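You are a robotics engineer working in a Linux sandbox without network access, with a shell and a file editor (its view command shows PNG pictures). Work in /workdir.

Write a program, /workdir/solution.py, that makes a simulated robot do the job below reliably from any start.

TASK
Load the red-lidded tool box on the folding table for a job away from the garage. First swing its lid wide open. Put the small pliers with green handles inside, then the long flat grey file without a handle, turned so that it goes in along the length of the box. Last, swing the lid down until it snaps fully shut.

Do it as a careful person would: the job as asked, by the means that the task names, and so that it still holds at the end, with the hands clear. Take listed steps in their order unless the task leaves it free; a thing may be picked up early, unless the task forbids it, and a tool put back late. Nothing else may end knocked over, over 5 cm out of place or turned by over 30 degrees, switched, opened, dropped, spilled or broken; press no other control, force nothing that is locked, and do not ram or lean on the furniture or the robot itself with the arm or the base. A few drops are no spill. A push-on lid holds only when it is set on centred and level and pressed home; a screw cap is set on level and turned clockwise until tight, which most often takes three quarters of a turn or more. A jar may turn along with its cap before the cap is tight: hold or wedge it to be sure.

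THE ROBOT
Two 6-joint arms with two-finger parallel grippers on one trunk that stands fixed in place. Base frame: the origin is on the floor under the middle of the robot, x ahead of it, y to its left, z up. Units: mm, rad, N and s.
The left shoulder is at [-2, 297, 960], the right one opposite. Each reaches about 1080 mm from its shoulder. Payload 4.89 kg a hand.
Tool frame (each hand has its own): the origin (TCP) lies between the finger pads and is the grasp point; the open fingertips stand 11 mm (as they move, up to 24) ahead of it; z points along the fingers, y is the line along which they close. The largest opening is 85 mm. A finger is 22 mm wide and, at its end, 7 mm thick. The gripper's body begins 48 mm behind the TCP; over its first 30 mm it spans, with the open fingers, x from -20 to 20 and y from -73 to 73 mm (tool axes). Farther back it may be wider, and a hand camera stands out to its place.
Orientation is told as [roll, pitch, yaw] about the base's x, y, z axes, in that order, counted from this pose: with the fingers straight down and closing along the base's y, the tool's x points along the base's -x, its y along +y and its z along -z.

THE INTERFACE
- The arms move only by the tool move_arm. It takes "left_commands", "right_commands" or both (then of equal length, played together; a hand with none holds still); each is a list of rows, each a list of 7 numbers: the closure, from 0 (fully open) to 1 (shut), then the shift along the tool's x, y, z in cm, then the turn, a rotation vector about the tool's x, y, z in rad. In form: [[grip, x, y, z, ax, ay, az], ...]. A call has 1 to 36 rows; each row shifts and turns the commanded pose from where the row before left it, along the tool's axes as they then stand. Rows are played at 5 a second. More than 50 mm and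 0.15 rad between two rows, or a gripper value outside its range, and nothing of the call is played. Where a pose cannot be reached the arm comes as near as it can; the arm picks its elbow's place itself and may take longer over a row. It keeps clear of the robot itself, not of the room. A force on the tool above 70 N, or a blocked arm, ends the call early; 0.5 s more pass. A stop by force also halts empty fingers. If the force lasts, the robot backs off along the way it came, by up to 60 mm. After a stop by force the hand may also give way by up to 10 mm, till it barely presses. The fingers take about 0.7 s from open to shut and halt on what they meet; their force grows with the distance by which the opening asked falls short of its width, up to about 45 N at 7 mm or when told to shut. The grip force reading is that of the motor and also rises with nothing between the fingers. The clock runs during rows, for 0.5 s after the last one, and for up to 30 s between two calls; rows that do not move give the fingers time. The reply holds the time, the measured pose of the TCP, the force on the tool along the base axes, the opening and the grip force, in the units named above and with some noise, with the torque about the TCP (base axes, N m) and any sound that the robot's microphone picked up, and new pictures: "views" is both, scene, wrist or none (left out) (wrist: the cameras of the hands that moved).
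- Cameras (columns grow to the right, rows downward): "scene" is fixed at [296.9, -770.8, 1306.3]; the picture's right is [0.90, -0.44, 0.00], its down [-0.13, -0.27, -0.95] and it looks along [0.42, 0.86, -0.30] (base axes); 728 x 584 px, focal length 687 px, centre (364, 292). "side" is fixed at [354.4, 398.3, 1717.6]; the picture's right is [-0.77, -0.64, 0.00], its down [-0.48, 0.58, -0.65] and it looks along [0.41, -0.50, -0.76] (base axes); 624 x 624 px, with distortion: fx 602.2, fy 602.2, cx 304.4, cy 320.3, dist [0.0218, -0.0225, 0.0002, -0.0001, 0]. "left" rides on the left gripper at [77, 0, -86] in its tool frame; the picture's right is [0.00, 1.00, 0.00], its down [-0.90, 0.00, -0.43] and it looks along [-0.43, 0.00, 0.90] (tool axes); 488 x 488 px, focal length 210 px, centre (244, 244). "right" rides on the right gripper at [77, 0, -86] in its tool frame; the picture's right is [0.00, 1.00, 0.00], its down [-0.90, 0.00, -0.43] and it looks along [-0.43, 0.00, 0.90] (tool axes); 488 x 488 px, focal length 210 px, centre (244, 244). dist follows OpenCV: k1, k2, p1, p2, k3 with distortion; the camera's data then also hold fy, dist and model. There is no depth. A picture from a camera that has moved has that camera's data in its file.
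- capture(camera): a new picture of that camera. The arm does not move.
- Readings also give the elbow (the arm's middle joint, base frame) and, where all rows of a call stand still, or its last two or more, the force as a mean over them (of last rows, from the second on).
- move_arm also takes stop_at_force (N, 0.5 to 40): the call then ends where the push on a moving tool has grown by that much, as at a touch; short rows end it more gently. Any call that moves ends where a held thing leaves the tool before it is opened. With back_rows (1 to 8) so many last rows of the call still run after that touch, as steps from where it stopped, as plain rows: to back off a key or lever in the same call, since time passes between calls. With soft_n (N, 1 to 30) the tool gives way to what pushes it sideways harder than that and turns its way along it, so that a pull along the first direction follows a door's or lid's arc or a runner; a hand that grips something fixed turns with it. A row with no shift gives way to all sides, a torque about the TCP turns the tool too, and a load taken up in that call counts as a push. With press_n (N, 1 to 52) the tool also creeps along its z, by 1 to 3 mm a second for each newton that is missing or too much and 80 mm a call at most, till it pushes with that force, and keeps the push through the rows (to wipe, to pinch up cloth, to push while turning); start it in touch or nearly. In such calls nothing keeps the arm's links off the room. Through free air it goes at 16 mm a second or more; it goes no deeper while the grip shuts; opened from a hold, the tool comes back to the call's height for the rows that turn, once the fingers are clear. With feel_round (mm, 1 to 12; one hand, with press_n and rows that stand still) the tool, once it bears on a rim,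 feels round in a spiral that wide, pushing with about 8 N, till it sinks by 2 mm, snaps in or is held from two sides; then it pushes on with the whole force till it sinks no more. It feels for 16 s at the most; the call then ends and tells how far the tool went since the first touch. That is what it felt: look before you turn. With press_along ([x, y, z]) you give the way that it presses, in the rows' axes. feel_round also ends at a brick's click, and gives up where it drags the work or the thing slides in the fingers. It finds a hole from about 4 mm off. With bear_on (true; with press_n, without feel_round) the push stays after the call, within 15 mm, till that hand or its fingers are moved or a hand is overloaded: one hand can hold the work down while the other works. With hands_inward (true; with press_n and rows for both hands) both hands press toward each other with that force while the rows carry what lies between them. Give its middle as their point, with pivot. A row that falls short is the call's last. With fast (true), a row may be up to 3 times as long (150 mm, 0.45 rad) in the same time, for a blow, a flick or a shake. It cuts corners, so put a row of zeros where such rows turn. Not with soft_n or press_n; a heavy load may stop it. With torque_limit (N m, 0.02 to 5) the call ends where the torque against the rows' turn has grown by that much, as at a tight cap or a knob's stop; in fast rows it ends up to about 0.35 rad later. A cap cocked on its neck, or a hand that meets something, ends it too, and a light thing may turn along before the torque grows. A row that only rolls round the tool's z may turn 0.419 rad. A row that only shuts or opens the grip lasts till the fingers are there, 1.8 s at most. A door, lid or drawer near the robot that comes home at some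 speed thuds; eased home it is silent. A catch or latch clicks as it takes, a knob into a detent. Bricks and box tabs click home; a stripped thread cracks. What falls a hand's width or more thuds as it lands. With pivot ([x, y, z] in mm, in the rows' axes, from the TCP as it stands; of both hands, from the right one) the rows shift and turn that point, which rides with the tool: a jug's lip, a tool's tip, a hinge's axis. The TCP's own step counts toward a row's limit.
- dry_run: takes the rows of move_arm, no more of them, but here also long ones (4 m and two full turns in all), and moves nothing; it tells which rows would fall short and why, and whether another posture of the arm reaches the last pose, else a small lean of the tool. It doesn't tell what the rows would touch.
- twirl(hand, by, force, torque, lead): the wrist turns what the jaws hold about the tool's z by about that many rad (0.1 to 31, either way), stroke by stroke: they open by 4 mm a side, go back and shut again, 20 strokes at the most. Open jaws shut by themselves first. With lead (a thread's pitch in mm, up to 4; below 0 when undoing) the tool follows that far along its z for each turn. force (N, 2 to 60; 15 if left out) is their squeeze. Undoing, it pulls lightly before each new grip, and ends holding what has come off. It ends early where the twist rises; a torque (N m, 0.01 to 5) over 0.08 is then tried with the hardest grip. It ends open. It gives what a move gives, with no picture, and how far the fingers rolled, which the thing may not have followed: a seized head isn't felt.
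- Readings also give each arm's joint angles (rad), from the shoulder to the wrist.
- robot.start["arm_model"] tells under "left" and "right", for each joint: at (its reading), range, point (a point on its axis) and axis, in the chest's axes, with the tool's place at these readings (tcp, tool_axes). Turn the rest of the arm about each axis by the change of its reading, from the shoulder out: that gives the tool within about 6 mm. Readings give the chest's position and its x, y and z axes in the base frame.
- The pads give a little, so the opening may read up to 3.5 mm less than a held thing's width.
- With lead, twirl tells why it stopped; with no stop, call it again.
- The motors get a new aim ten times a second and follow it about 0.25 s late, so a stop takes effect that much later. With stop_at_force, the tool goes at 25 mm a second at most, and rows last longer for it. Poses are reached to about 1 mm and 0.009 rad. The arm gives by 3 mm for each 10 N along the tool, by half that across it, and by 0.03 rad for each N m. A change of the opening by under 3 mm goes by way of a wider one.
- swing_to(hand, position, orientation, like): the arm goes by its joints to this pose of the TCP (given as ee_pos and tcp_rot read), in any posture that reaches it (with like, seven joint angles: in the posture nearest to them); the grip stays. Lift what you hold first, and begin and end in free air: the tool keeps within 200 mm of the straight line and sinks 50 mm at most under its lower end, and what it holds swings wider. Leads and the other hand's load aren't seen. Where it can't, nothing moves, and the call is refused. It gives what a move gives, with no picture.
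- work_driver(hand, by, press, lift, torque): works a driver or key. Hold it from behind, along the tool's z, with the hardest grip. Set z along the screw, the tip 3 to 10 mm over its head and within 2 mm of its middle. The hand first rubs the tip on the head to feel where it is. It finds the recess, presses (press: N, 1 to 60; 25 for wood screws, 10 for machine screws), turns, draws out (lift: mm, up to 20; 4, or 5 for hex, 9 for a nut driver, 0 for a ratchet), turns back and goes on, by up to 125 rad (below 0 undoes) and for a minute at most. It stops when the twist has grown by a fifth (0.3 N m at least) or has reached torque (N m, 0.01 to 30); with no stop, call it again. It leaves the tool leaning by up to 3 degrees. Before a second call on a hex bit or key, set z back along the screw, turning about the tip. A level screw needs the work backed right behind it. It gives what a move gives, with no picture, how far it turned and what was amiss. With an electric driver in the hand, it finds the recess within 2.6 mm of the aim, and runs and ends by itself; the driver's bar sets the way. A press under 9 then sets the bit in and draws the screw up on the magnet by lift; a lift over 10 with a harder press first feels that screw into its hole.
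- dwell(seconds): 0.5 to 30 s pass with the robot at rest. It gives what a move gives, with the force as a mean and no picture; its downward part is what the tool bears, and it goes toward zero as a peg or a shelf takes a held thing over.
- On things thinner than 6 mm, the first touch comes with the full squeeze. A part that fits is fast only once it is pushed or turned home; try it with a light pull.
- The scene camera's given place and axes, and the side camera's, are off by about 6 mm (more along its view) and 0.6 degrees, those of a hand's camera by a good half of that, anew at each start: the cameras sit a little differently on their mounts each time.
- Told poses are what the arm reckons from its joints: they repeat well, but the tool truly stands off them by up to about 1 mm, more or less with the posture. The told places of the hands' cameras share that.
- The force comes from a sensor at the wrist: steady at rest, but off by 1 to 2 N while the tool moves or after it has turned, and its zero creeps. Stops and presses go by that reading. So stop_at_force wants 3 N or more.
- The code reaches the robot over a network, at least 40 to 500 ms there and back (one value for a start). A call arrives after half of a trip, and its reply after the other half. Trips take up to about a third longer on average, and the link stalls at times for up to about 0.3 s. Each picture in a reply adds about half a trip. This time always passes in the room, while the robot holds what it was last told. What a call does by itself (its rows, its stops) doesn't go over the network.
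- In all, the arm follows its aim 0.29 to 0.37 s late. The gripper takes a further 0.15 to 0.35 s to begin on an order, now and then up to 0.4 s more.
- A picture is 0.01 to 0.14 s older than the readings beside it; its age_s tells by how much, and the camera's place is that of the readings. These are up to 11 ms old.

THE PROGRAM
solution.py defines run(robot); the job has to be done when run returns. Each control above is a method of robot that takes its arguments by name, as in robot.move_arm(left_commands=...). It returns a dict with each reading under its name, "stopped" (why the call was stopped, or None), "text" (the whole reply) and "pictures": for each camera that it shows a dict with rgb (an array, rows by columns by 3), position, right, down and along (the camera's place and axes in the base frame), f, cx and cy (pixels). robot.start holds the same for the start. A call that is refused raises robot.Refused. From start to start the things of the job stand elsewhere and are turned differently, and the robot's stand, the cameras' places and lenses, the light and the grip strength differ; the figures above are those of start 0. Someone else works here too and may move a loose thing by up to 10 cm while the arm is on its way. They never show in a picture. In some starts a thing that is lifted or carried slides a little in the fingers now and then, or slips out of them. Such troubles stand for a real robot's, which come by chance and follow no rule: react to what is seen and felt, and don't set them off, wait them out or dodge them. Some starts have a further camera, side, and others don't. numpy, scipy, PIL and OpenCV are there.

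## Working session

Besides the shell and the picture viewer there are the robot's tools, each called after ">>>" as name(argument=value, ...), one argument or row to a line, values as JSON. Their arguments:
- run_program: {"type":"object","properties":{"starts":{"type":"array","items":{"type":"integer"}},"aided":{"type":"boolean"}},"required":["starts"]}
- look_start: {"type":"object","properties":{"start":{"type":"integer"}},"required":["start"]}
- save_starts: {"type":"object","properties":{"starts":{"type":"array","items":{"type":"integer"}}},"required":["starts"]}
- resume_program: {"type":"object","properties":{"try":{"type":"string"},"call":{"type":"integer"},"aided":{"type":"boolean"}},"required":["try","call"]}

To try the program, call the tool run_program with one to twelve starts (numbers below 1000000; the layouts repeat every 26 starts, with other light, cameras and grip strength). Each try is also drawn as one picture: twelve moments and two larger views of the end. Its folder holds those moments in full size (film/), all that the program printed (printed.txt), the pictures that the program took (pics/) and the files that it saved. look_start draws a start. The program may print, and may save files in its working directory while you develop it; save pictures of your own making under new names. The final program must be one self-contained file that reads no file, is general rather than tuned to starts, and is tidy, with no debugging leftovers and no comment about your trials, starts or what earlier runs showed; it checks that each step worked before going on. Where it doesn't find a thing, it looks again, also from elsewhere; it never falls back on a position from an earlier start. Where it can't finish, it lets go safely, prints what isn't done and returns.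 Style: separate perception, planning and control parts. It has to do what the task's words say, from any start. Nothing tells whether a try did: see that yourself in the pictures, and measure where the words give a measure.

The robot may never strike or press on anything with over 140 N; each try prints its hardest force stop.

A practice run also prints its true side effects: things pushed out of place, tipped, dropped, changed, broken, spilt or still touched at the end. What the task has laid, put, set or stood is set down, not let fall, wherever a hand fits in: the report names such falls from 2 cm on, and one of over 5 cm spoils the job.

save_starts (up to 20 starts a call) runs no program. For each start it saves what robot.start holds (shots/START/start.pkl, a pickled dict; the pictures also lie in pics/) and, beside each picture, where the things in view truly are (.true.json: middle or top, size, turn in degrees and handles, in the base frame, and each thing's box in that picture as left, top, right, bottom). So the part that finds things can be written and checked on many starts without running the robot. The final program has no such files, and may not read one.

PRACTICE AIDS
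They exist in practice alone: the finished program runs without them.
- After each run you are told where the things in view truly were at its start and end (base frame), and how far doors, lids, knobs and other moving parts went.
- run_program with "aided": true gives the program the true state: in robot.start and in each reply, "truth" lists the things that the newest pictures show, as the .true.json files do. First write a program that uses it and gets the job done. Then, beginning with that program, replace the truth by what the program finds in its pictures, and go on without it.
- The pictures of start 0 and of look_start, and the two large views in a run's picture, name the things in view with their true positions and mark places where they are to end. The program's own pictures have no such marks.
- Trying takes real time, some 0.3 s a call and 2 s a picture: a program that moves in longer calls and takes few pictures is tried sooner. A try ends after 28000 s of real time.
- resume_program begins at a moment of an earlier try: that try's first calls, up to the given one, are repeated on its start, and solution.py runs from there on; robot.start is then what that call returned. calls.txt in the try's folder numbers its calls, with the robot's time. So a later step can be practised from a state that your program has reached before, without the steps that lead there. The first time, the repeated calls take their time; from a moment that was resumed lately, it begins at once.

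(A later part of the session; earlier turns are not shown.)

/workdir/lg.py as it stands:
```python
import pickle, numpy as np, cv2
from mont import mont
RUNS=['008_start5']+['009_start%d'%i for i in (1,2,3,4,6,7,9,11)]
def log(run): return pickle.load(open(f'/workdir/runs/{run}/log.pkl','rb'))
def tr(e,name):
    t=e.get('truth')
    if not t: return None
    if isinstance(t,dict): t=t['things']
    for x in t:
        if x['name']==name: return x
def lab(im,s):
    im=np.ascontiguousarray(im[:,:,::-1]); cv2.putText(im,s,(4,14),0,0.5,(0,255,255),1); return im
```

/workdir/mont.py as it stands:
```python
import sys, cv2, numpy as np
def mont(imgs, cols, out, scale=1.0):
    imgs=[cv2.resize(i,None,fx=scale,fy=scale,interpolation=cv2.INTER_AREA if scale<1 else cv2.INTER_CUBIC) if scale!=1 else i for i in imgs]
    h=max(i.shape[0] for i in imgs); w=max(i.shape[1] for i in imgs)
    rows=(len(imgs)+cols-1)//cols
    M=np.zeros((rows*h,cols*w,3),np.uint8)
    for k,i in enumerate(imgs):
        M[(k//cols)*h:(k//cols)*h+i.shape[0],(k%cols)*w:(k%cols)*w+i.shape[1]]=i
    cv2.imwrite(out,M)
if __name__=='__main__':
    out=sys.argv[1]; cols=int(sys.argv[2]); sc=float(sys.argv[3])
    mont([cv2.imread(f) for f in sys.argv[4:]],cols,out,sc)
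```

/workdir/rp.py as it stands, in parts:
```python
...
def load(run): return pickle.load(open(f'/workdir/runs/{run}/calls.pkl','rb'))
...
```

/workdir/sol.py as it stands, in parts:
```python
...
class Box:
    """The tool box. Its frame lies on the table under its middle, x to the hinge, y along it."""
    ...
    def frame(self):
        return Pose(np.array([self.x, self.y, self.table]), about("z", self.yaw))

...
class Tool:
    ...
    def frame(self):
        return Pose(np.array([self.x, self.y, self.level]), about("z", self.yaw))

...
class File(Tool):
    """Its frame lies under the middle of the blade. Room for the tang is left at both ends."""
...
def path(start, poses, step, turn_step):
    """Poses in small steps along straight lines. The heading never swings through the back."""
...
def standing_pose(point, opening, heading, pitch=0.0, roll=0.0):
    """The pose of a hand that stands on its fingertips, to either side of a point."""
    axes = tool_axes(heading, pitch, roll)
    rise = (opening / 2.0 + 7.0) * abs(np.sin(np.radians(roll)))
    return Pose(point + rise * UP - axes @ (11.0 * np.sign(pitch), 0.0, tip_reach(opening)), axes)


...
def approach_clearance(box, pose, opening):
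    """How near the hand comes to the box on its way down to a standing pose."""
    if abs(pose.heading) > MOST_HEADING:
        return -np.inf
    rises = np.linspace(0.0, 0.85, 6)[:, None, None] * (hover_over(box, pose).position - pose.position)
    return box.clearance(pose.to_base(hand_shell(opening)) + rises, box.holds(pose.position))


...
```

```bash
cd /workdir && for s in 81 74; do echo == $s; sed -n '/SEE pliers in=True/,$p' runs/022_start$s/log.txt | sed 's/stow.transfer.//' | cut -c1-170 | head -75; done; python - <<'E'
from rp import *
box=Box(775,-103,740,0,105); f=File(590,40,740,92)
print(approach_clearance(box,standing_pose(f.frame.position,38.,92,5.5),38.),approach_clearance(box,standing_pose(f.frame.position,38.,92,0),38.))
E
```

```text
== 81
   SEE pliers in=True q=0.92/0.35 (array([807.8,  21.7]), 90) err [3.7 0.7] -1.3
39 stow/search/use/park t=95.0 l n=17 p=[379.7, 380.4, 1247.8] F=[1.6, 3.0, -2.1] o=85.1  
40 stow/search/can_reach dry_run every row is in reach
41 stow/search/look_from t=98.7 r n=13 p=[565.8, -15.6, 1004.6] F=[-2.9, -2.3, 1.9] o=85.1  
42 stow/search/look_from capture 
   SEE file in=False q=0.90/0.57 (array([585.9, -14.5]), 99) err [ 0.8 -2.4] -0.1
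43 stow/choose_way/can_reach dry_run every row is in reach
44 stow/choose_way/can_reach dry_run every row is in reach
45 t=106.9 r n=16 p=[588.5, -32.4, 923.7] F=[-6.2, -0.2, -1.4] o=38.4  
46 take_with_help t=110.9 l n=16 p=[560.3, 146.7, 923.1] F=[-0.4, -0.3, -0.5] o=37.5  
47 take_with_help/take/creep t=118.0 l n=17 p=[570.9, 81.9, 785.2] F=[-0.6, 0.1, -0.3] o=37.5  
48 take_with_help/take/look_closely capture 
   SEE file in=False q=0.85/0.4 (array([589.7, -13.3]), 99) err [0.3 1.6] -0.4
49 take_with_help/take/close_round t=121.1 l n=2 p=[575.0, 79.5, 779.9] F=[0.2, -0.1, 0.0] o=37.5  
50 take_with_help/take/close_round/touch t=123.4 l n=8 p=[577.5, 72.2, 765.4] F=[-0.2, 0.1, 0.3] o=37.5 stopped in row 8 (left hand): the force on the tool changed by as 
51 take_with_help/take/close_round t=124.7 l n=2 p=[577.6, 72.1, 766.4] F=[0.1, 0.4, -0.4] o=37.5  
52 take_with_help/take/close_round/set_opening t=127.0 l n=4 p=[577.5, 72.1, 766.4] F=[-0.5, 0.0, -0.2] o=23.9  
53 take_with_help t=128.7 l n=4 p=[577.1, 69.7, 787.0] F=[-0.2, -0.2, -1.5] o=23.9  
54 take_with_help/creep t=134.5 r n=14 p=[587.4, -20.9, 803.5] F=[-0.8, 0.2, 0.3] o=38.4  
55 take_with_help/close_round t=135.8 r n=2 p=[589.9, -18.4, 792.3] F=[-0.8, 0.1, 0.9] o=38.4  
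56 take_with_help/close_round/touch t=138.9 r n=12 p=[590.8, -15.6, 763.8] F=[0.2, 0.1, 0.4] o=38.4 stopped in row 12 (right hand): the force on the tool changed by as mu
57 take_with_help/close_round t=140.2 r n=2 p=[590.6, -15.6, 764.7] F=[-0.3, -0.1, -0.4] o=38.4  
58 take_with_help/close_round/set_opening t=142.3 r n=4 p=[590.5, -15.7, 765.0] F=[-0.5, -0.2, 1.0] o=24.4  
59 take_with_help/let_go/set_opening t=144.3 l n=4 p=[577.2, 69.8, 787.2] F=[-0.2, -0.1, -0.3] o=33.6  
60 take_with_help/let_go t=146.6 l n=7 p=[569.7, 118.9, 923.1] F=[0.0, -0.1, 0.0] o=33.6  
61 take_with_help/park t=150.6 l n=15 p=[379.2, 380.0, 1249.3] F=[1.7, 3.9, -2.0] o=33.6  
62 carry t=152.3 r n=4 p=[586.8, -18.2, 782.9] F=[0.3, 0.1, -2.4] o=24.4  
63 carry t=156.1 r n=15 p=[755.1, -42.9, 924.1] F=[-0.5, 0.3, -2.2] o=24.4  
64 carry/set_down t=162.4 r n=14 p=[754.8, -41.9, 787.4] F=[1.1, -0.7, -1.0] o=24.4  
65 carry/set_down/touch t=164.9 r n=9 p=[755.4, -43.1, 769.5] F=[-0.1, 0.7, 0.5] o=24.4 stopped in row 9 (right hand): the force on the tool changed by as much as was ask
66 let_go/set_opening t=167.2 r n=4 p=[755.3, -42.1, 769.5] F=[0.3, 0.3, -0.1] o=33.6  
67 let_go t=169.7 r n=8 p=[755.8, -41.4, 923.2] F=[-0.4, 0.0, -0.6] o=33.6  
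68 stow/search/can_reach dry_run every row is in reach
69 stow/search/look_from t=173.6 r n=14 p=[760.5, -41.0, 939.3] F=[2.9, -0.9, 3.1] o=85.1  
70 stow/search/look_from capture 
   SEE file in=True q=0.69/0.57 (array([755. , -40.2]), 90) err [1.2 0. ] 0.2
71 shut_lid/check_from_afar/check_box/look_from t=177.6 r n=8 p=[645.3, -55.2, 1139.2] F=[4.9, -0.1, 2.1] o=85.1  
72 shut_lid/check_from_afar/check_box/look_from capture 
   BOX [774.5 -53.  739.4  -0.3 105. ] err [-1.7 -0.5 -0.6 -0.3  0. ] tab [-1.7 -1.5 -0.6] | old [-0.7 -3.2 -0.6 -0.1] tab [-0.7 -3.4 -0.6]
73 shut_lid/swing_lid/check_from_tab/check_box/look_from t=180.8 r n=8 p=[892.6, -56.7, 1151.8] F=[4.2, -0.2, 2.3] o=85.1  
74 shut_lid/swing_lid/check_from_tab/check_box/look_from capture 
   BOX [776.1 -55.2 739.4  -0.1 105. ] err [-0.2 -2.7 -0.6 -0.1  0. ] tab [-0.2 -3.1 -0.6] | old [-0.7 -3.2 -0.6 -0.1] tab [-0.7 -3.4 -0.6]
75 shut_lid/swing_lid/creep t=186.0 r n=10 p=[937.7, -56.3, 1085.4] F=[0.3, 0.1, 0.5] o=85.1  
76 shut_lid/swing_lid/set_opening t=188.3 r n=4 p=[937.7, -56.0, 1085.7] F=[0.7, 2.1, 0.5] o=69.9  
77 shut_lid/swing_lid/follow t=195.4 r n=31 p=[653.1, -55.7, 877.2] F=[-2.4, 0.8, 1.5] o=69.9  ['heard: click']
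78 shut_lid/swing_lid/set_opening t=198.3 r n=4 p=[653.2, -55.8, 877.2] F=[1.7, 1.0, -0.6] o=85.1  
79 shut_lid/swing_lid t=199.9 r n=4 p=[574.6, -56.4, 890.3] F=[1.3, 0.9, -1.5] o=85.1  
80 shut_lid/check_from_tab/check_box/look_from t=201.2 r n=2 p=[574.6, -54.3, 891.4] F=[1.9, 1.0, -1.4] o=85.1  
81 shut_lid/check_from_tab/check_box/look_from capture 
   BOX [776.3 -56.5 739.4  -0.4  -0. ] err [ 0.  -1.  -0.6 -0.4 -0. ] tab [ 0.  -0.2 -0.7] | old [-0.2  0.3 -0.6 -0.1] tab [-0.2  0.6 -0.6]
82 park t=206.6 r n=15 p=[380.5, -378.9, 1251.0] F=[-1.7, -1.0, 1.4] o=85.1  
== 74
   SEE pliers in=True q=0.82/0.35 (array([818.6, -25.3]), 92) err [ 2.6 -0.9] -6.3
54 stow/search/can_reach dry_run every row is in reach
55 stow/search/look_from t=123.4 r n=7 p=[570.2, 38.0, 1004.9] F=[-0.3, -1.4, -2.5] o=85.3  
56 stow/search/look_from capture 
   SEE file in=False q=0.89/0.57 (array([583. ,  39.1]), 82) err [0.6 0.6] 0.5
57 stow/choose_way/can_reach dry_run every row is in reach
58 stow/choose_way/can_reach dry_run every row is in reach
59 t=130.4 r n=13 p=[580.6, 22.1, 923.5] F=[1.7, -4.5, -2.9] o=38.4  
60 take_with_help t=134.8 l n=18 p=[603.4, 198.8, 924.2] F=[-1.0, -0.5, -0.7] o=37.9  
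61 take_with_help/take/creep t=141.8 l n=17 p=[595.1, 134.7, 786.9] F=[1.1, 0.2, 0.3] o=37.7  
62 take_with_help/take/look_closely capture 
   SEE file in=False q=0.86/0.4 (array([582.9,  42.6]), 82) err [-2.9 -0. ] 0.5
63 take_with_help/take/close_round t=144.8 l n=2 p=[594.6, 132.4, 778.6] F=[0.4, -0.6, -0.1] o=37.7  
64 take_with_help/take/close_round/touch t=147.2 l n=8 p=[594.4, 125.4, 765.1] F=[-0.2, -0.3, 0.5] o=37.9 stopped in row 8 (left hand): the force on the tool changed by a
65 take_with_help/take/close_round t=148.3 l n=2 p=[593.4, 126.1, 765.8] F=[-0.4, 0.3, 0.4] o=37.9  
66 take_with_help/take/close_round/set_opening t=150.4 l n=4 p=[593.7, 126.0, 766.0] F=[-0.4, 0.8, 0.4] o=23.9  
67 take_with_help t=152.0 l n=4 p=[593.8, 123.2, 785.8] F=[0.6, -0.1, -1.1] o=23.9  
68 take_with_help/creep t=157.8 r n=14 p=[582.2, 32.5, 803.6] F=[0.4, 0.5, 0.2] o=38.4  
69 take_with_help/close_round t=158.9 r n=2 p=[581.3, 34.5, 792.1] F=[-0.5, -0.1, 0.1] o=38.4  
70 take_with_help/close_round/touch t=162.1 r n=12 p=[582.8, 37.0, 762.5] F=[0.1, 0.0, 0.3] o=38.4 stopped in row 12 (right hand): the force on the tool changed by as muc
71 take_with_help/close_round t=163.3 r n=2 p=[582.5, 36.9, 763.4] F=[0.1, -0.2, 0.7] o=38.4  
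72 take_with_help/close_round/set_opening t=165.4 r n=4 p=[582.0, 37.4, 763.7] F=[-1.0, 1.2, 0.4] o=24.4  
73 take_with_help/let_go/set_opening t=167.3 l n=4 p=[593.8, 123.0, 785.5] F=[0.1, 0.2, 0.4] o=33.6  
74 take_with_help/let_go t=169.6 l n=7 p=[600.4, 171.3, 924.7] F=[0.3, 0.5, -0.2] o=33.6  
75 take_with_help/park t=173.7 l n=17 p=[381.3, 380.4, 1250.2] F=[1.7, 0.8, -1.5] o=33.6  
76 carry t=175.3 r n=4 p=[582.6, 34.7, 784.0] F=[0.3, 0.5, -1.8] o=24.4  
77 carry t=177.8 r n=17 p=[614.9, -2.2, 925.7] F=[-1.5, 1.3, 0.3] o=0.0 stopped in row 10 (right hand): the held thing left the tool; the commanded pose is now th ['heard
78 let_go/set_opening t=180.0 r n=4 p=[615.8, -3.2, 923.9] F=[0.4, -0.2, 0.8] o=34.0  
79 let_go t=181.1 r n=2 p=[615.8, -3.2, 923.9] F=[0.1, 0.1, 0.2] o=34.0  
80 stow/check_from_afar/check_box/look_from t=185.5 r n=18 p=[648.7, -103.7, 1140.1] F=[-2.8, 4.5, 1.8] o=85.3  
81 stow/check_from_afar/check_box/look_from capture 
   BOX [ 780.5 -103.4  739.8    0.1  105. ] err [ 4.3 -0.4 -0.2  0.1  0. ] tab [ 4.3 -0.1 -0.2] | old [ 2.4 -0.2 -0.2  0.3] tab [ 2.4  0.6 -0.2]
82 stow/search/can_reach dry_run every row is in reach
83 stow/search/look_from t=188.5 r n=8 p=[595.0, -1.5, 1005.1] F=[-1.8, 3.7, 0.5] o=85.3  
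84 stow/search/look_from capture 
   SEE file in=True q=0.32/0.57 (array([849.9, -13.2]), 90) err [ 20.8 268.6] 4.7
   SEE file in=False q=0.83/0.57 (array([585. ,  29.9]), 84) err [0.9 0.9] -1.3
85 stow/choose_way/can_reach dry_run every row is in reach
86 stow/choose_way/can_reach dry_run every row is in reach
87 t=196.4 r n=13 p=[583.8, 12.4, 923.2] F=[0.7, 0.3, 0.6] o=38.4  
88 take_with_help t=200.8 l n=18 p=[603.0, 190.1, 923.5] F=[-0.3, 0.1, 0.0] o=38.4  
89 take_with_help/take/creep t=207.8 l n=17 p=[594.9, 127.7, 787.9] F=[0.2, 0.1, 0.3] o=38.4  
90 take_with_help/take/look_closely capture 
   SEE file in=False q=0.87/0.4 (array([584.1,  35.5]), 85) err [-4.6 -0.5] 0.2
91 take_with_help/take/close_round t=210.3 l n=2 p=[591.9, 123.7, 778.7] F=[-0.1, -0.1, 0.4] o=38.4  
92 take_with_help/take/close_round/touch t=212.7 l n=8 p=[592.1, 117.1, 765.0] F=[-0.1, -0.2, 0.4] o=38.4 stopped in row 8 (left hand): the force on the tool changed by a
93 take_with_help/take/close_round t=213.8 l n=2 p=[592.2, 117.0, 766.2] F=[0.1, 0.2, -0.7] o=38.4  
94 take_with_help/take/close_round/set_opening t=215.8 l n=4 p=[592.0, 117.1, 766.4] F=[0.5, 0.1, -0.3] o=23.9  
95 take_with_help t=217.3 l n=4 p=[591.2, 113.9, 786.8] F=[0.5, -0.1, -0.8] o=23.9  
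96 take_with_help/creep t=223.1 r n=14 p=[584.0, 23.9, 802.7] F=[0.5, 0.2, 0.9] o=38.4  
97 take_with_help/close_round t=224.3 r n=2 p=[582.7, 25.2, 793.2] F=[0.1, 0.4, 0.2] o=38.4  
98 take_with_help/close_round/touch t=227.6 r n=13 p=[583.8, 27.8, 762.5] F=[0.1, 0.0, 1.0] o=38.4 stopped in row 13 (right hand): the force on the tool changed by as muc
99 take_with_help/close_round t=228.7 r n=2 p=[583.4, 28.1, 763.5] F=[0.4, -0.3, 0.2] o=38.4  
100 take_with_help/close_round/set_opening t=230.8 r n=4 p=[583.3, 28.2, 763.7] F=[0.2, 0.0, 0.8] o=24.4  
101 take_with_help/let_go/set_opening t=232.8 l n=4 p=[591.4, 113.8, 786.8] F=[-0.2, 0.5, 0.3] o=33.6  
102 take_with_help/let_go t=234.9 l n=7 p=[596.5, 161.4, 924.3] F=[0.7, 0.1, 0.5] o=33.6  
103 take_with_help/park t=239.1 l n=17 p=[380.0, 379.5, 1250.2] F=[2.1, 1.1, -1.4] o=33.6  
104 carry t=240.6 r n=4 p=[584.5, 26.2, 783.6] F=[0.5, -0.5, -1.9] o=24.4  
105 carry t=244.8 r n=17 p=[762.4, -106.2, 923.9] F=[0.8, -0.9, -1.5] o=24.4  
106 carry/set_down t=251.0 r n=14 p=[762.6, -105.5, 788.5] F=[-0.6, -0.4, -2.1] o=24.4  
107 carry/set_down/touch t=253.5 r n=9 p=[762.4, -105.8, 768.4] F=[0.3, 0.3, -0.3] o=24.4 stopped in row 9 (right hand): the force on the tool changed by as much as was a
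108 let_go/set_opening t=255.4 r n=4 p=[762.4, -105.7, 768.4] F=[0.1, -0.1, 0.6] o=33.6  
109 let_go t=257.8 r n=8 p=[761.8, -106.1, 923.7] F=[0.5, 0.4, -0.6] o=33.6  
110 stow/search/can_reach dry_run every row is in reach
111 stow/search/look_from t=261.4 r n=14 p=[763.2, -103.6, 939.1] F=[-2.4, 4.3, 0.2] o=84.8  
112 stow/search/look_from capture 
   SEE file in=True q=0.75/0.57 (array([ 763.7, -102.8]), 90) err [-0.2  0.7] 0.3
113 shut_lid/check_from_afar/check_box/look_from t=265.6 r n=8 p=[648.9, -104.0, 1140.1] F=[-2.7, 4.1, 1.9] o=84.8  
114 shut_lid/check_from_afar/check_box/look_from capture 
   BOX [ 781.  -103.3  739.8    0.1  105. ] err [ 4.7 -0.3 -0.2  0.1  0. ] tab [ 4.7 -0.1 -0.2] | old [ 2.4 -0.2 -0.2  0.3] tab [ 2.4  0.6 -0.2]
115 shut_lid/swing_lid/check_from_tab/check_box/look_from t=268.5 r n=8 p=[895.1, -102.8, 1152.1] F=[-2.1, 4.5, 1.9] o=84.8  
116 shut_lid/swing_lid/check_from_tab/check_box/look_from capture 
   BOX [ 779.8 -104.1  739.8    0.3  105. ] err [ 3.5 -1.1 -0.2  0.3  0. ] tab [ 3.5 -0.1 -0.2] | old [ 2.4 -0.2 -0.2  0.3] tab [ 2.4  0.6 -0.2]
117 shut_lid/swing_lid/creep t=273.2 r n=10 p=[942.3, -103.5, 1087.0] F=[-0.8, 0.2, 0.3] o=84.8  
118 shut_lid/swing_lid/set_opening t=275.4 r n=4 p=[942.4, -103.5, 1087.0] F=[1.1, 0.9, 0.0] o=70.0  
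4.364700967153027 4.392362902209925
```

>>> run_program(
  starts=[31,52,54,57,58,66,69,71,80,82,84,81],
  aided=true,
)

```text
start 31: the program ran to its end; ended at 378 s after 199 calls; force stops 0; side effects: file was dropped, not set down; flat file was let fall 15 cm into its place; picture: runs/023_start31/film.png
truly, at the start (base frame, mm): tool box lid middle [823.0, -53.0, 907.0], turned to -0.0 degrees (shut 0.0, open 105.0); small pliers middle [722.0, 213.0, 746.0], turned 113.0 degrees; tool box middle [825.0, -53.0, 802.0], turned -90.0 degrees; flat file middle [674.0, -1.0, 742.0], turned -97.0 degrees
truly, at the end (base frame, mm): tool box lid middle [825.0, -44.0, 907.0], turned to -0.0 degrees (shut 0.0, open 105.0); small pliers middle [855.0, 6.0, 751.0], turned 90.0 degrees; tool box middle [827.0, -44.0, 802.0], turned -91.0 degrees; flat file middle [756.0, -20.0, 746.0], turned -91.0 degrees
truly, parts that move: tool box lid turns from 0 (shut) to 105 (open) degrees: -0 at the start, -0 to 105 on the way, -0 at the end; small pliers handle turns from 0 (shut) to -28 (open) degrees: 0 at the start, -0.3 to 0 on the way, -0.3 at the end; circlip pliers handle turns from 0 (shut) to -28 (open) degrees: -0 at the start, -0 to -0 on the way, -0 at the end; grinding disc turns from 0 (shut) to 360 (open) degrees: -0 at the start, -0 to -0 on the way, -0 at the end; locking pliers lever turns from 0 (shut) to -25 (open) degrees: -0 at the start, -0 to -0 on the way, -0 at the end; grinder switch slides from 0 (shut) to 9 (open) mm: 0 at the start, 0 to 0 on the way, 0 at the end
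Trying to lay the file in the box: what the right hand held has left its fingers.
Trying to lay the file in the box: no way for the right hand to get at the file.
Trying to lay the file in the box: no file to be seen.
Trying to lay the file in the box: no way for the left hand to get at the file.
Trying to lay the file in the box: no way for the right hand to get at the file.
Trying to lay the file in the box: no way for the left hand to get at the file.
Trying to lay the file in the box: no way for the right hand to get at the file.
Not laid by hand, but left in the box after a slip: the file.
The box is loaded and shut.

start 52: the program ran to its end; ended at 260 s after 102 calls; force stops 0; side effects: none; picture: runs/023_start52/film.png
truly, at the start (base frame, mm): tool box lid middle [823.0, -103.0, 907.0], turned to -0.0 degrees (shut 0.0, open 105.0); small pliers middle [722.0, 163.0, 746.0], turned 113.0 degrees; tool box middle [825.0, -103.0, 802.0], turned -90.0 degrees; flat file middle [625.0, 55.0, 742.0], turned -95.0 degrees
truly, at the end (base frame, mm): tool box lid middle [825.0, -97.0, 907.0], turned to -0.0 degrees (shut 0.0, open 105.0); small pliers middle [856.0, -48.0, 751.0], turned 89.0 degrees; tool box middle [826.0, -97.0, 802.0], turned -91.0 degrees; flat file middle [808.0, -107.0, 747.0], turned -91.0 degrees
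truly, parts that move: tool box lid turns from 0 (shut) to 105 (open) degrees: -0 at the start, -0 to 105 on the way, -0 at the end; small pliers handle turns from 0 (shut) to -28 (open) degrees: 0 at the start, -2.2 to 0 on the way, -2 at the end; circlip pliers handle turns from 0 (shut) to -28 (open) degrees: -0 at the start, -0 to -0 on the way, -0 at the end; grinding disc turns from 0 (shut) to 360 (open) degrees: -0 at the start, -0 to -0 on the way, -0 at the end; locking pliers lever turns from 0 (shut) to -25 (open) degrees: -0 at the start, -0 to -0 on the way, -0 at the end
Trying to lay the pliers in the box: what the left hand held has left its fingers.
The box is loaded and shut.

start 54: the program ran to its end; ended at 288 s after 103 calls; force stops 0; side effects: none; picture: runs/023_start54/film.png
truly, at the start (base frame, mm): tool box lid middle [773.0, -103.0, 907.0], turned to -0.0 degrees (shut 0.0, open 105.0); small pliers middle [672.0, 163.0, 746.0], turned 113.0 degrees; tool box middle [775.0, -103.0, 802.0], turned -90.0 degrees; flat file middle [574.0, 73.0, 742.0], turned -92.0 degrees
truly, at the end (base frame, mm): tool box lid middle [773.0, -101.0, 907.0], turned to -0.0 degrees (shut 0.0, open 105.0); small pliers middle [803.0, -54.0, 751.0], turned 91.0 degrees; tool box middle [775.0, -101.0, 802.0], turned -90.0 degrees; flat file middle [755.0, -127.0, 747.0], turned -90.0 degrees
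truly, parts that move: tool box lid turns from 0 (shut) to 105 (open) degrees: -0 at the start, -0 to 105 on the way, -0 at the end; small pliers handle turns from 0 (shut) to -28 (open) degrees: 0 at the start, -0.7 to 0 on the way, -0 at the end; circlip pliers handle turns from 0 (shut) to -28 (open) degrees: -0 at the start, -0 to -0 on the way, -0 at the end; grinding disc turns from 0 (shut) to 360 (open) degrees: -0 at the start, -0 to -0 on the way, -0 at the end; locking pliers lever turns from 0 (shut) to -25 (open) degrees: -0 at the start, -0 to -0 on the way, -0 at the end
Trying to lay the pliers in the box: what the left hand held has left its fingers.
The box is loaded and shut.

start 57: the program ran to its end; ended at 255 s after 102 calls; force stops 0; side effects: none; picture: runs/023_start57/film.png
truly, at the start (base frame, mm): tool box lid middle [823.0, -53.0, 907.0], turned to -0.0 degrees (shut 0.0, open 105.0); small pliers middle [722.0, 213.0, 746.0], turned 113.0 degrees; tool box middle [825.0, -53.0, 802.0], turned -90.0 degrees; flat file middle [674.0, -1.0, 742.0], turned -97.0 degrees
truly, at the end (base frame, mm): tool box lid middle [826.0, -50.0, 907.0], turned to -0.0 degrees (shut 0.0, open 105.0); small pliers middle [859.0, -5.0, 751.0], turned 91.0 degrees; tool box middle [827.0, -50.0, 802.0], turned -91.0 degrees; flat file middle [814.0, -77.0, 747.0], turned -91.0 degrees
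truly, parts that move: tool box lid turns from 0 (shut) to 105 (open) degrees: -0 at the start, -0 to 105 on the way, -0 at the end; small pliers handle turns from 0 (shut) to -28 (open) degrees: 0 at the start, -1.1 to 0 on the way, -1.1 at the end; circlip pliers handle turns from 0 (shut) to -28 (open) degrees: -0 at the start, -0 to -0 on the way, -0 at the end; grinding disc turns from 0 (shut) to 360 (open) degrees: -0 at the start, -0 to -0 on the way, -0 at the end; locking pliers lever turns from 0 (shut) to -25 (open) degrees: -0 at the start, -0 to -0 on the way, -0 at the end
Trying to lay the pliers in the box: what the left hand held has left its fingers.
The box is loaded and shut.

start 58: the program ran to its end; ended at 312 s after 133 calls; force stops 0; side effects: none; picture: runs/023_start58/film.png
truly, at the start (base frame, mm): tool box lid middle [773.0, -52.0, 907.0], turned to -0.0 degrees (shut 0.0, open 105.0); small pliers middle [672.0, 213.0, 746.0], turned 113.0 degrees; tool box middle [775.0, -52.0, 802.0], turned -90.0 degrees; flat file middle [622.0, -17.0, 742.0], turned -94.0 degrees
truly, at the end (base frame, mm): tool box lid middle [775.0, -51.0, 907.0], turned to -0.0 degrees (shut 0.0, open 105.0); small pliers middle [805.0, 41.0, 751.0], turned 91.0 degrees; tool box middle [776.0, -51.0, 802.0], turned -90.0 degrees; flat file middle [760.0, -61.0, 747.0], turned -90.0 degrees
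truly, parts that move: tool box lid turns from 0 (shut) to 105 (open) degrees: -0 at the start, -0 to 105 on the way, -0 at the end; small pliers handle turns from 0 (shut) to -28 (open) degrees: 0 at the start, -4.4 to 0 on the way, -0.2 at the end; circlip pliers handle turns from 0 (shut) to -28 (open) degrees: -0 at the start, -0 to -0 on the way, -0 at the end; grinding disc turns from 0 (shut) to 360 (open) degrees: -0 at the start, -0 to -0 on the way, -0 at the end; locking pliers lever turns from 0 (shut) to -25 (open) degrees: -0 at the start, -0 to -0 on the way, -0 at the end
Trying to lay the pliers in the box: the hand is no longer over the pliers.
Trying to lay the pliers in the box: what the left hand held has left its fingers.
Trying to lay the file in the box: what the right hand held has left its fingers.
The box is loaded and shut.

start 66: the program ran to its end; ended at 195 s after 80 calls; force stops 0; side effects: none; picture: runs/023_start66/film.png
truly, at the start (base frame, mm): tool box lid middle [773.0, -152.0, 907.0], turned to -0.0 degrees (shut 0.0, open 105.0); small pliers middle [672.0, 113.0, 746.0], turned 113.0 degrees; tool box middle [775.0, -152.0, 802.0], turned -90.0 degrees; flat file middle [583.0, 145.0, 742.0], turned 96.0 degrees
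truly, at the end (base frame, mm): tool box lid middle [775.0, -153.0, 907.0], turned to -0.0 degrees (shut 0.0, open 105.0); small pliers middle [803.0, -105.0, 751.0], turned 91.0 degrees; tool box middle [776.0, -153.0, 802.0], turned -90.0 degrees; flat file middle [756.0, -128.0, 747.0], turned 91.0 degrees
truly, parts that move: tool box lid turns from 0 (shut) to 105 (open) degrees: -0 at the start, -0 to 105 on the way, -0 at the end; small pliers handle turns from 0 (shut) to -28 (open) degrees: 0 at the start, -1.3 to 0 on the way, -0.9 at the end; circlip pliers handle turns from 0 (shut) to -28 (open) degrees: -0 at the start, -0 to -0 on the way, -0 at the end; grinding disc turns from 0 (shut) to 360 (open) degrees: -0 at the start, -0 to -0 on the way, -0 at the end; locking pliers lever turns from 0 (shut) to -25 (open) degrees: -0 at the start, -0 to -0 on the way, -0 at the end
The box is loaded and shut.

start 69: the program ran to its end; ended at 250 s after 94 calls; force stops 0; side effects: none; picture: runs/023_start69/film.png
truly, at the start (base frame, mm): tool box lid middle [803.0, -122.0, 907.0], turned to -0.0 degrees (shut 0.0, open 105.0); small pliers middle [722.0, 163.0, 746.0], turned 113.0 degrees; tool box middle [804.0, -122.0, 801.0], turned -89.0 degrees; flat file middle [630.0, 61.0, 742.0], turned -100.0 degrees
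truly, at the end (base frame, mm): tool box lid middle [803.0, -125.0, 907.0], turned to -0.0 degrees (shut 0.0, open 105.0); small pliers middle [830.0, -76.0, 750.0], turned 93.0 degrees; tool box middle [804.0, -125.0, 801.0], turned -88.0 degrees; flat file middle [785.0, -137.0, 746.0], turned -88.0 degrees
truly, parts that move: tool box lid turns from 0 (shut) to 105 (open) degrees: -0 at the start, -0 to 105 on the way, -0 at the end; small pliers handle turns from 0 (shut) to -28 (open) degrees: 0 at the start, -1.4 to 0 on the way, -0.8 at the end; grinding disc turns from 0 (shut) to 360 (open) degrees: -0 at the start, -0 to -0 on the way, -0 at the end; locking pliers lever turns from 0 (shut) to -25 (open) degrees: -0 at the start, -0 to -0 on the way, -0 at the end; circlip pliers handle turns from 0 (shut) to -28 (open) degrees: -0 at the start, -0 to -0 on the way, -0 at the end
Trying to lay the file in the box: the hand is no longer over the file.
The box is loaded and shut.

start 71: the program ran to its end; ended at 275 s after 120 calls; force stops 0; side effects: none; picture: runs/023_start71/film.png
truly, at the start (base frame, mm): tool box lid middle [773.0, -152.0, 907.0], turned to -0.0 degrees (shut 0.0, open 105.0); small pliers middle [672.0, 113.0, 746.0], turned 113.0 degrees; tool box middle [775.0, -152.0, 802.0], turned -90.0 degrees; flat file middle [576.0, -30.0, 742.0], turned -91.0 degrees
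truly, at the end (base frame, mm): tool box lid middle [775.0, -152.0, 907.0], turned to -0.0 degrees (shut 0.0, open 105.0); small pliers middle [806.0, -103.0, 751.0], turned 93.0 degrees; tool box middle [776.0, -152.0, 802.0], turned -90.0 degrees; flat file middle [762.0, -177.0, 747.0], turned -90.0 degrees
truly, parts that move: tool box lid turns from 0 (shut) to 105 (open) degrees: -0 at the start, -0 to 105 on the way, -0 at the end; small pliers handle turns from 0 (shut) to -28 (open) degrees: 0 at the start, -4.8 to 0 on the way, -4.7 at the end; circlip pliers handle turns from 0 (shut) to -28 (open) degrees: -0 at the start, -0 to -0 on the way, -0 at the end; grinding disc turns from 0 (shut) to 360 (open) degrees: -0 at the start, -0 to -0 on the way, -0 at the end; locking pliers lever turns from 0 (shut) to -25 (open) degrees: -0 at the start, -0 to -0 on the way, -0 at the end
Trying to lay the pliers in the box: what the right hand held has left its fingers.
Trying to lay the file in the box: what the right hand held has left its fingers.
The box is loaded and shut.

start 80: the program ran to its end; ended at 281 s after 102 calls; force stops 0; side effects: none; picture: runs/023_start80/film.png
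truly, at the start (base frame, mm): tool box lid middle [773.0, -103.0, 907.0], turned to -0.0 degrees (shut 0.0, open 105.0); small pliers middle [672.0, 163.0, 746.0], turned 113.0 degrees; tool box middle [775.0, -103.0, 802.0], turned -90.0 degrees; flat file middle [574.0, 73.0, 742.0], turned -92.0 degrees
truly, at the end (base frame, mm): tool box lid middle [774.0, -100.0, 907.0], turned to -0.0 degrees (shut 0.0, open 105.0); small pliers middle [811.0, 5.0, 751.0], turned -92.0 degrees; tool box middle [775.0, -100.0, 802.0], turned -90.0 degrees; flat file middle [758.0, -123.0, 747.0], turned -91.0 degrees
truly, parts that move: tool box lid turns from 0 (shut) to 105 (open) degrees: -0 at the start, -0 to 105 on the way, -0 at the end; small pliers handle turns from 0 (shut) to -28 (open) degrees: 0 at the start, -1.2 to 0 on the way, -0 at the end; circlip pliers handle turns from 0 (shut) to -28 (open) degrees: -0 at the start, -0 to -0 on the way, -0 at the end; grinding disc turns from 0 (shut) to 360 (open) degrees: -0 at the start, -0 to -0 on the way, -0 at the end; locking pliers lever turns from 0 (shut) to -25 (open) degrees: -0 at the start, -0 to -0 on the way, -0 at the end
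Trying to lay the pliers in the box: what the left hand held has left its fingers.
The box is loaded and shut.

start 82: the program ran to its end; ended at 238 s after 105 calls; force stops 0; side effects: none; picture: runs/023_start82/film.png
truly, at the start (base frame, mm): tool box lid middle [823.0, -103.0, 907.0], turned to -0.0 degrees (shut 0.0, open 105.0); small pliers middle [722.0, 163.0, 746.0], turned 113.0 degrees; tool box middle [825.0, -103.0, 802.0], turned -90.0 degrees; flat file middle [642.0, 80.0, 742.0], turned -86.0 degrees
truly, at the end (base frame, mm): tool box lid middle [826.0, -103.0, 907.0], turned to -0.0 degrees (shut 0.0, open 105.0); small pliers middle [858.0, -55.0, 751.0], turned 90.0 degrees; tool box middle [827.0, -103.0, 802.0], turned -90.0 degrees; flat file middle [813.0, -126.0, 747.0], turned -90.0 degrees
truly, parts that move: tool box lid turns from 0 (shut) to 105 (open) degrees: -0 at the start, -0 to 105 on the way, -0 at the end; small pliers handle turns from 0 (shut) to -28 (open) degrees: 0 at the start, -2.3 to 0 on the way, -0.9 at the end; circlip pliers handle turns from 0 (shut) to -28 (open) degrees: -0 at the start, -0 to -0 on the way, -0 at the end; grinding disc turns from 0 (shut) to 360 (open) degrees: -0 at the start, -0 to -0 on the way, -0 at the end; locking pliers lever turns from 0 (shut) to -25 (open) degrees: -0 at the start, -0 to -0 on the way, -0 at the end
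Trying to lay the pliers in the box: what the left hand held has left its fingers.
Trying to lay the pliers in the box: the left hand did not get where it should.
The box is loaded and shut.

start 84: the program ran to its end; ended at 224 s after 95 calls; force stops 0; side effects: none; picture: runs/023_start84/film.png
truly, at the start (base frame, mm): tool box lid middle [773.0, -52.0, 907.0], turned to -0.0 degrees (shut 0.0, open 105.0); small pliers middle [672.0, 213.0, 746.0], turned 113.0 degrees; tool box middle [775.0, -52.0, 802.0], turned -90.0 degrees; flat file middle [622.0, -17.0, 742.0], turned -94.0 degrees
truly, at the end (base frame, mm): tool box lid middle [775.0, -52.0, 907.0], turned to -0.0 degrees (shut 0.0, open 105.0); small pliers middle [807.0, 41.0, 751.0], turned 96.0 degrees; tool box middle [776.0, -52.0, 802.0], turned -90.0 degrees; flat file middle [762.0, -63.0, 747.0], turned -90.0 degrees
truly, parts that move: tool box lid turns from 0 (shut) to 105 (open) degrees: -0 at the start, -0 to 105 on the way, -0 at the end; small pliers handle turns from 0 (shut) to -28 (open) degrees: 0 at the start, -9.1 to 0 on the way, -8.8 at the end; circlip pliers handle turns from 0 (shut) to -28 (open) degrees: -0 at the start, -0 to -0 on the way, -0 at the end; grinding disc turns from 0 (shut) to 360 (open) degrees: -0 at the start, -0 to -0 on the way, -0 at the end; locking pliers lever turns from 0 (shut) to -25 (open) degrees: -0 at the start, -0 to -0 on the way, -0 at the end
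Trying to lay the pliers in the box: the hand is no longer over the pliers.
The box is loaded and shut.

start 81: the program ran to its end; ended at 284 s after 110 calls; force stops 0; side effects: none; picture: runs/023_start81/film.png
truly, at the start (base frame, mm): tool box lid middle [773.0, -52.0, 907.0], turned to -0.0 degrees (shut 0.0, open 105.0); small pliers middle [672.0, 213.0, 746.0], turned 113.0 degrees; tool box middle [775.0, -52.0, 802.0], turned -90.0 degrees; flat file middle [592.0, -38.0, 742.0], turned -81.0 degrees
truly, at the end (base frame, mm): tool box lid middle [775.0, -60.0, 907.0], turned to -0.0 degrees (shut 0.0, open 105.0); small pliers middle [804.0, -16.0, 751.0], turned 92.0 degrees; tool box middle [776.0, -60.0, 802.0], turned -90.0 degrees; flat file middle [760.0, -87.0, 747.0], turned -90.0 degrees
truly, parts that move: tool box lid turns from 0 (shut) to 105 (open) degrees: -0 at the start, -0 to 105 on the way, -0 at the end; small pliers handle turns from 0 (shut) to -28 (open) degrees: 0 at the start, -1.5 to 0 on the way, -1.5 at the end; circlip pliers handle turns from 0 (shut) to -28 (open) degrees: -0 at the start, -0 to -0 on the way, -0 at the end; grinding disc turns from 0 (shut) to 360 (open) degrees: -0 at the start, -0 to -0 on the way, -0 at the end; locking pliers lever turns from 0 (shut) to -25 (open) degrees: -0 at the start, -0 to -0 on the way, -0 at the end
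Trying to lay the file in the box: what the right hand held has left its fingers.
The box is loaded and shut.
```

```bash
cd /workdir && cat > t39.py <<'E'
from rp import *
import glob, os
for d in sorted(sum((glob.glob('runs/'+p) for p in sys.argv[1:]),[])):
    run=os.path.basename(d)
    if not os.path.exists(d+'/calls.pkl'): continue
    s,c=load(run); who=[l.split()[1] for l in open(d+'/log.txt') if l[0].isdigit()]
    out=[]; z0=None
    for i,(w,(n,kw,r)) in enumerate(zip(who,c)):
        if isinstance(r,str) or n!='move_arm': continue
        side=next(k[:-9] for k in kw if k.endswith('_commands'))
        o=r[side+'_opening']; p=np.array(r[side+'_ee_pos']); z=p[2]
        if w.endswith('close_round/set_opening') and o>5 and 'help/take' not in w:
            z0=z; p0=p; o0=o; out.append(f"{'P' if o<18 else 'DEEP' if 'help' in w else 'F'}"); inside=z>766.8 and o>18 or z>769
        elif z0 and 'carry' in w and o<5 and not w.endswith('touch'): out[-1]+=f' OUT@{z-z0:.0f},{np.linalg.norm((p-p0)[:2]):.0f}'; z0=None
        elif z0 and w.endswith('set_down/touch'): out[-1]+=f' {z-z0-(0 if inside else 5):+.1f} (o{o-o0:+.1f})'; z0=None
    if out: print(run,' | '.join(out))
E
python t39.py '022*' '023*'; grep -n "did not\|BOX" runs/023_start82/log.txt | head; sed -n '/SEE pliers in=True/,$p' runs/023_start31/log.txt | sed 's/stow.transfer.//' | cut -c1-190 | head -75
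```

```text
022_start74 P +1.4 (o+0.0) | DEEP OUT@162,51 | DEEP -0.3 (o+0.0)
022_start81 P -0.2 (o+0.0) | DEEP -0.5 (o+0.0)
023_start31 P -0.4 (o+0.0) | F OUT@163,102
023_start52 P OUT@20,1 | P -0.6 (o+0.0) | DEEP +0.1 (o+0.0)
023_start54 P OUT@132,16 | P +6.8 (o+0.0) | DEEP -0.4 (o+0.0)
023_start57 P OUT@18,1 | P +2.5 (o+0.0) | F +0.9 (o+0.0)
023_start58 P OUT@159,28 | P -0.1 (o+0.0) | F OUT@132,1 | F -0.6 (o+0.0)
023_start66 P -0.1 (o+0.0) | DEEP -0.9 (o+0.0)
023_start69 P +1.9 (o+0.0) | DEEP -0.8 (o+0.0)
023_start71 P OUT@156,18 | P +1.3 (o+0.0) | DEEP -0.4 (o+0.0)
023_start80 P OUT@153,17 | P +2.5 (o+0.0) | DEEP +0.0 (o+0.0)
023_start81 P -0.3 (o+0.0) | DEEP OUT@19,5 | DEEP -0.5 (o+0.0)
023_start82 P OUT@152,18 | P +2.5 (o+0.0) | DEEP -0.4 (o+0.0)
023_start84 P -0.1 (o+0.0) | F -0.3 (o+0.0)
12:   BOX [ 825.6 -104.1  740.3   -0.2   -0.1] err [ 0.8 -1.6  0.3 -0.2 -0.1] tab [ 0.8 -1.2  0.1] | old [ 0.9 -1.2  0.3 -0.1] tab [ 0.9 -1.   0.3]
20:   BOX [ 828.4 -103.5  740.3   -0.6  105. ] err [ 2.2  1.   0.3 -0.6  0. ] tab [ 2.2 -0.8  0.3] | old [-0.7  0.4  0.3 -0.2] tab [-0.7 -0.2  0.3]
43:   BOX [ 829.6 -102.9  740.3   -1.1  105. ] err [ 3.3  1.6  0.3 -1.1  0. ] tab [ 3.3 -1.6  0.3] | old [ 2.2  1.   0.3 -0.6] tab [ 2.2 -0.8  0.3]
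70:   BOX [ 830.2 -103.1  740.3   -1.1  105. ] err [ 4.   1.4  0.3 -1.1  0. ] tab [ 3.9 -1.8  0.3] | old [ 2.2  1.   0.3 -0.6] tab [ 2.2 -0.8  0.3]
111:   BOX [ 829.5 -103.2  740.3   -1.1  105. ] err [ 3.2  1.3  0.3 -1.1  0. ] tab [ 3.2 -1.9  0.3] | old [ 2.2  1.   0.3 -0.6] tab [ 2.2 -0.8  0.3]
114:   BOX [ 828.6 -103.9  740.3   -0.6  105. ] err [ 2.3  0.6  0.3 -0.6  0. ] tab [ 2.3 -1.2  0.3] | old [ 2.2  1.   0.3 -0.6] tab [ 2.2 -0.8  0.3]
122:   BOX [ 827.6 -103.9  740.3   -0.5    0.1] err [ 0.4 -0.4  0.3 -0.5  0.1] tab [0.4 0.5 0.7] | old [ 1.3 -0.4  0.3 -0.6] tab [1.3 0.8 0.3]
   SEE pliers in=True q=0.89/0.35 (array([859.7,  28.6]), 90) err [ 1.6 -1.6] 0.3
40 stow/search/use/park t=97.2 l n=17 p=[378.8, 377.7, 1252.1] F=[-1.9, -1.7, -0.4] o=85.2  
41 stow/search/can_reach dry_run every row is in reach
42 stow/search/look_from t=100.9 r n=15 p=[656.7, 27.6, 1006.0] F=[-0.3, -2.4, -2.6] o=85.2  
43 stow/search/look_from capture 
   SEE file in=False q=0.87/0.57 (array([677.2,  26.9]), 83) err [-3.1 -0.3] 0.4
44 stow/drag_clear/<genexpr>/can_reach dry_run every row is in reach
45 stow/drag_clear t=108.0 r n=6 p=[587.0, 36.9, 924.3] F=[0.1, -2.4, -1.6] o=50.4  
46 stow/drag_clear/creep t=115.5 r n=18 p=[669.2, 26.9, 781.3] F=[-0.4, 0.3, 0.1] o=50.4  
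47 stow/drag_clear/touch t=117.8 r n=8 p=[676.2, 27.2, 768.0] F=[0.9, 0.3, 0.7] o=50.4 stopped in row 8 (right hand): the force on the tool changed by as much as was asked; the  
48 stow/drag_clear/drag t=120.3 r n=9 p=[647.1, 27.3, 767.9] F=[3.5, 0.1, 7.3] o=50.9  
49 stow/drag_clear t=122.8 r n=9 p=[586.4, 37.5, 919.9] F=[0.0, -0.2, -0.9] o=50.4  
50 stow/search/can_reach dry_run every row is in reach
51 stow/search/look_from t=125.0 r n=6 p=[627.5, 26.5, 1005.9] F=[-0.4, -1.5, -1.6] o=85.2  
52 stow/search/look_from capture 
   SEE file in=False q=0.87/0.57 (array([650.2,  27.2]), 83) err [-2.4  0.4] -1.5
53 stow/choose_way/can_reach dry_run every row is in reach
54 stow/choose_way/can_reach dry_run every row is in reach
55 t=133.9 r n=13 p=[649.4, 13.7, 923.9] F=[2.3, -1.9, 2.1] o=38.4  
56 take/creep t=140.3 r n=15 p=[647.5, 13.9, 786.7] F=[0.4, -0.4, -0.6] o=38.4  
57 take/look_closely capture 
   SEE file in=False q=0.89/0.4 (array([650.1,  27.2]), 83) err [-2.4  0.3] -0.6
58 take/close_round t=143.6 r n=2 p=[648.8, 13.8, 779.1] F=[0.3, 0.1, -0.2] o=38.4  
59 take/close_round/touch t=145.9 r n=8 p=[648.8, 13.0, 762.7] F=[-0.3, 0.2, 0.1] o=38.4 stopped in row 8 (right hand): the force on the tool changed by as much as was asked; the  
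60 take/close_round t=147.0 r n=2 p=[648.7, 12.8, 763.6] F=[0.6, 0.0, -1.0] o=38.4  
61 take/close_round/set_opening t=149.2 r n=4 p=[648.7, 12.9, 763.9] F=[0.9, -0.1, -0.2] o=24.5  
62 carry t=150.7 r n=4 p=[648.5, 12.6, 782.7] F=[0.1, -0.1, -3.0] o=24.5  
63 carry t=153.8 r n=15 p=[744.5, -22.6, 926.6] F=[0.5, 0.4, -0.2] o=0.0 stopped in row 13 (right hand): the held thing left the tool; the commanded pose is now th ['heard: thud']
64 let_go/set_opening t=155.7 r n=4 p=[743.7, -22.7, 925.9] F=[0.0, -0.4, -1.6] o=34.1  
65 let_go t=156.8 r n=2 p=[743.7, -22.7, 925.9] F=[0.0, -0.5, -1.6] o=34.1  
66 stow/check_from_afar/check_box/look_from t=161.7 r n=20 p=[698.8, -47.0, 1139.9] F=[-1.8, 2.0, -1.2] o=84.7  
67 stow/check_from_afar/check_box/look_from capture 
   BOX [830.8 -46.9 740.1  -0.7 105. ] err [ 4.6  3.6  0.1 -0.7  0. ] tab [4.6 1.6 0.1] | old [ 2.   2.7  0.1 -0.3] tab [2.  1.8 0.1]
68 stow/search/can_reach dry_run every row is in reach
69 stow/search/look_from t=164.6 r n=8 p=[813.2, -23.5, 939.5] F=[-1.9, 0.4, -3.4] o=84.7  
70 stow/search/look_from capture 
   SEE file in=True q=0.85/0.57 (array([756.,   1.]), 91) err [-2.  1.] 0.6
71 stow/drag_clear/<genexpr>/can_reach dry_run right hand would fall short: row 1, 2, 4 (row 1: joint 3 at its end (1 is at the shoulder); short by 14.0 mm and 0.105 rad; no clear posture re
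72 stow/drag_clear/<genexpr>/can_reach dry_run right hand would fall short: row 1, 4 (row 1: joint 3 at its end (1 is at the shoulder); short by 9.0 mm and 0.07 rad; no clear posture reaches
73 stow/drag_clear/<genexpr>/can_reach dry_run right hand would fall short: row 1, 4 (row 1: joint 3 at its end (1 is at the shoulder); short by 7.0 mm and 0.07 rad; no clear posture reaches
74 stow/drag_clear/<genexpr>/can_reach dry_run right hand would fall short: row 1, 2, 4 (row 1: joint 3 at its end (1 is at the shoulder); short by 20.0 mm and 0.14 rad; no clear posture rea
75 stow/drag_clear/<genexpr>/can_reach dry_run right hand would fall short: row 4 (row 4: joint 3 at its end (1 is at the shoulder); short by 27.0 mm and 0.0 rad; no clear posture reaches th
76 stow/drag_clear/<genexpr>/can_reach dry_run right hand would fall short: row 1, 2, 4 (row 1: joint 3 at its end (1 is at the shoulder); short by 18.0 mm and 0.105 rad; no clear posture re
77 stow/drag_clear/<genexpr>/can_reach dry_run right hand would fall short: row 4 (row 4: joint 3 at its end (1 is at the shoulder); short by 28.0 mm and 0.0 rad; no clear posture reaches th
78 stow/drag_clear/<genexpr>/can_reach dry_run right hand would fall short: row 1, 2, 3, 4 (row 1: joint 3 at its end (1 is at the shoulder); short by 25.0 mm and 0.157 rad; no clear posture
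79 stow/check_from_afar/check_box/look_from t=170.4 r n=8 p=[697.3, -47.4, 1140.5] F=[-2.5, 1.8, -1.2] o=84.7  
80 stow/check_from_afar/check_box/look_from capture 
   BOX [830.8 -47.1 740.1  -0.6 105. ] err [ 4.5  3.4  0.1 -0.6  0. ] tab [4.5 1.7 0.1] | old [ 2.   2.7  0.1 -0.3] tab [2.  1.8 0.1]
81 stow/search/use/park t=174.4 r n=13 p=[379.6, -378.2, 1250.1] F=[-2.6, 1.1, -3.4] o=84.7  
82 stow/search/can_reach dry_run every row is in reach
83 stow/search/look_from t=178.8 l n=18 p=[813.1, 0.5, 940.7] F=[-2.2, -1.6, 0.0] o=85.2  
84 stow/search/look_from capture 
   SEE file in=True q=0.50/0.57 (array([755.5,  -0.5]), 90) err [-0.5  0.5] 0.0
   SEE file in=False q=0.40/0.57 (array([630.1, 189.3]), 93) err [-190.3 -124.9] 2.7
85 stow/search/can_reach dry_run every row is in reach
86 stow/search/look_from t=186.4 l n=7 p=[669.1, 173.1, 1004.8] F=[-1.8, -1.9, -0.2] o=85.2  
87 stow/search/look_from capture 
   SEE file in=True q=0.19/0.57 (array([ 842.3, -101.7]), 110) err [100.7  87.3] 20.1
   SEE file in=False q=0.35/0.57 (array([639.5, 194.4]), 88) err [-195.4 -115.5] -1.8
88 stow/search/can_reach dry_run every row is in reach
89 stow/search/look_from t=193.2 l n=7 p=[629.4, -47.2, 1005.4] F=[-2.7, -0.9, -0.3] o=85.2  
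90 stow/search/look_from capture 
   SEE file in=True q=0.29/0.57 (array([901. , -38.6]), 89) err [ 37.6 146. ] -1.5
   SEE file in=False q=0.29/0.57 (array([ 646.1, -135.6]), 96) err [ 134.6 -108.9] 5.7
91 stow/search/can_reach dry_run left hand would fall short: row 2 (row 2: joint 3 at its end (1 is at the shoulder); short by 47.0 mm and 0.0 rad; no clear posture reaches the last pose fro
92 stow/search/can_reach dry_run every row is in reach
93 stow/search/look_from t=201.7 l n=11 p=[751.8, 331.9, 1004.9] F=[-2.5, -1.8, -0.2] o=85.2  
94 stow/search/look_from capture 
   SEE file in=True q=0.24/0.57 (array([805.9,  38.4]), 101) err [-39.4  50.9] 11.4
   SEE file in=False q=0.54/0.57 (array([628.4, 403.5]), 90) err [-404.5 -126.6] 0.3
95 stow/search/can_reach dry_run every row is in reach
96 stow/search/look_from t=210.6 l n=11 p=[810.9, -47.5, 941.1] F=[-2.4, -0.6, -0.4] o=85.2  
97 stow/search/look_from capture 
   SEE file in=True q=0.56/0.57 (array([755.5,  -1. ]), 90) err [-0.   0.5] 0.3
   SEE file in=False q=0.36/0.57 (array([652.4,  84.7]), 102) err [ -85.7 -102.6] 12.3
```

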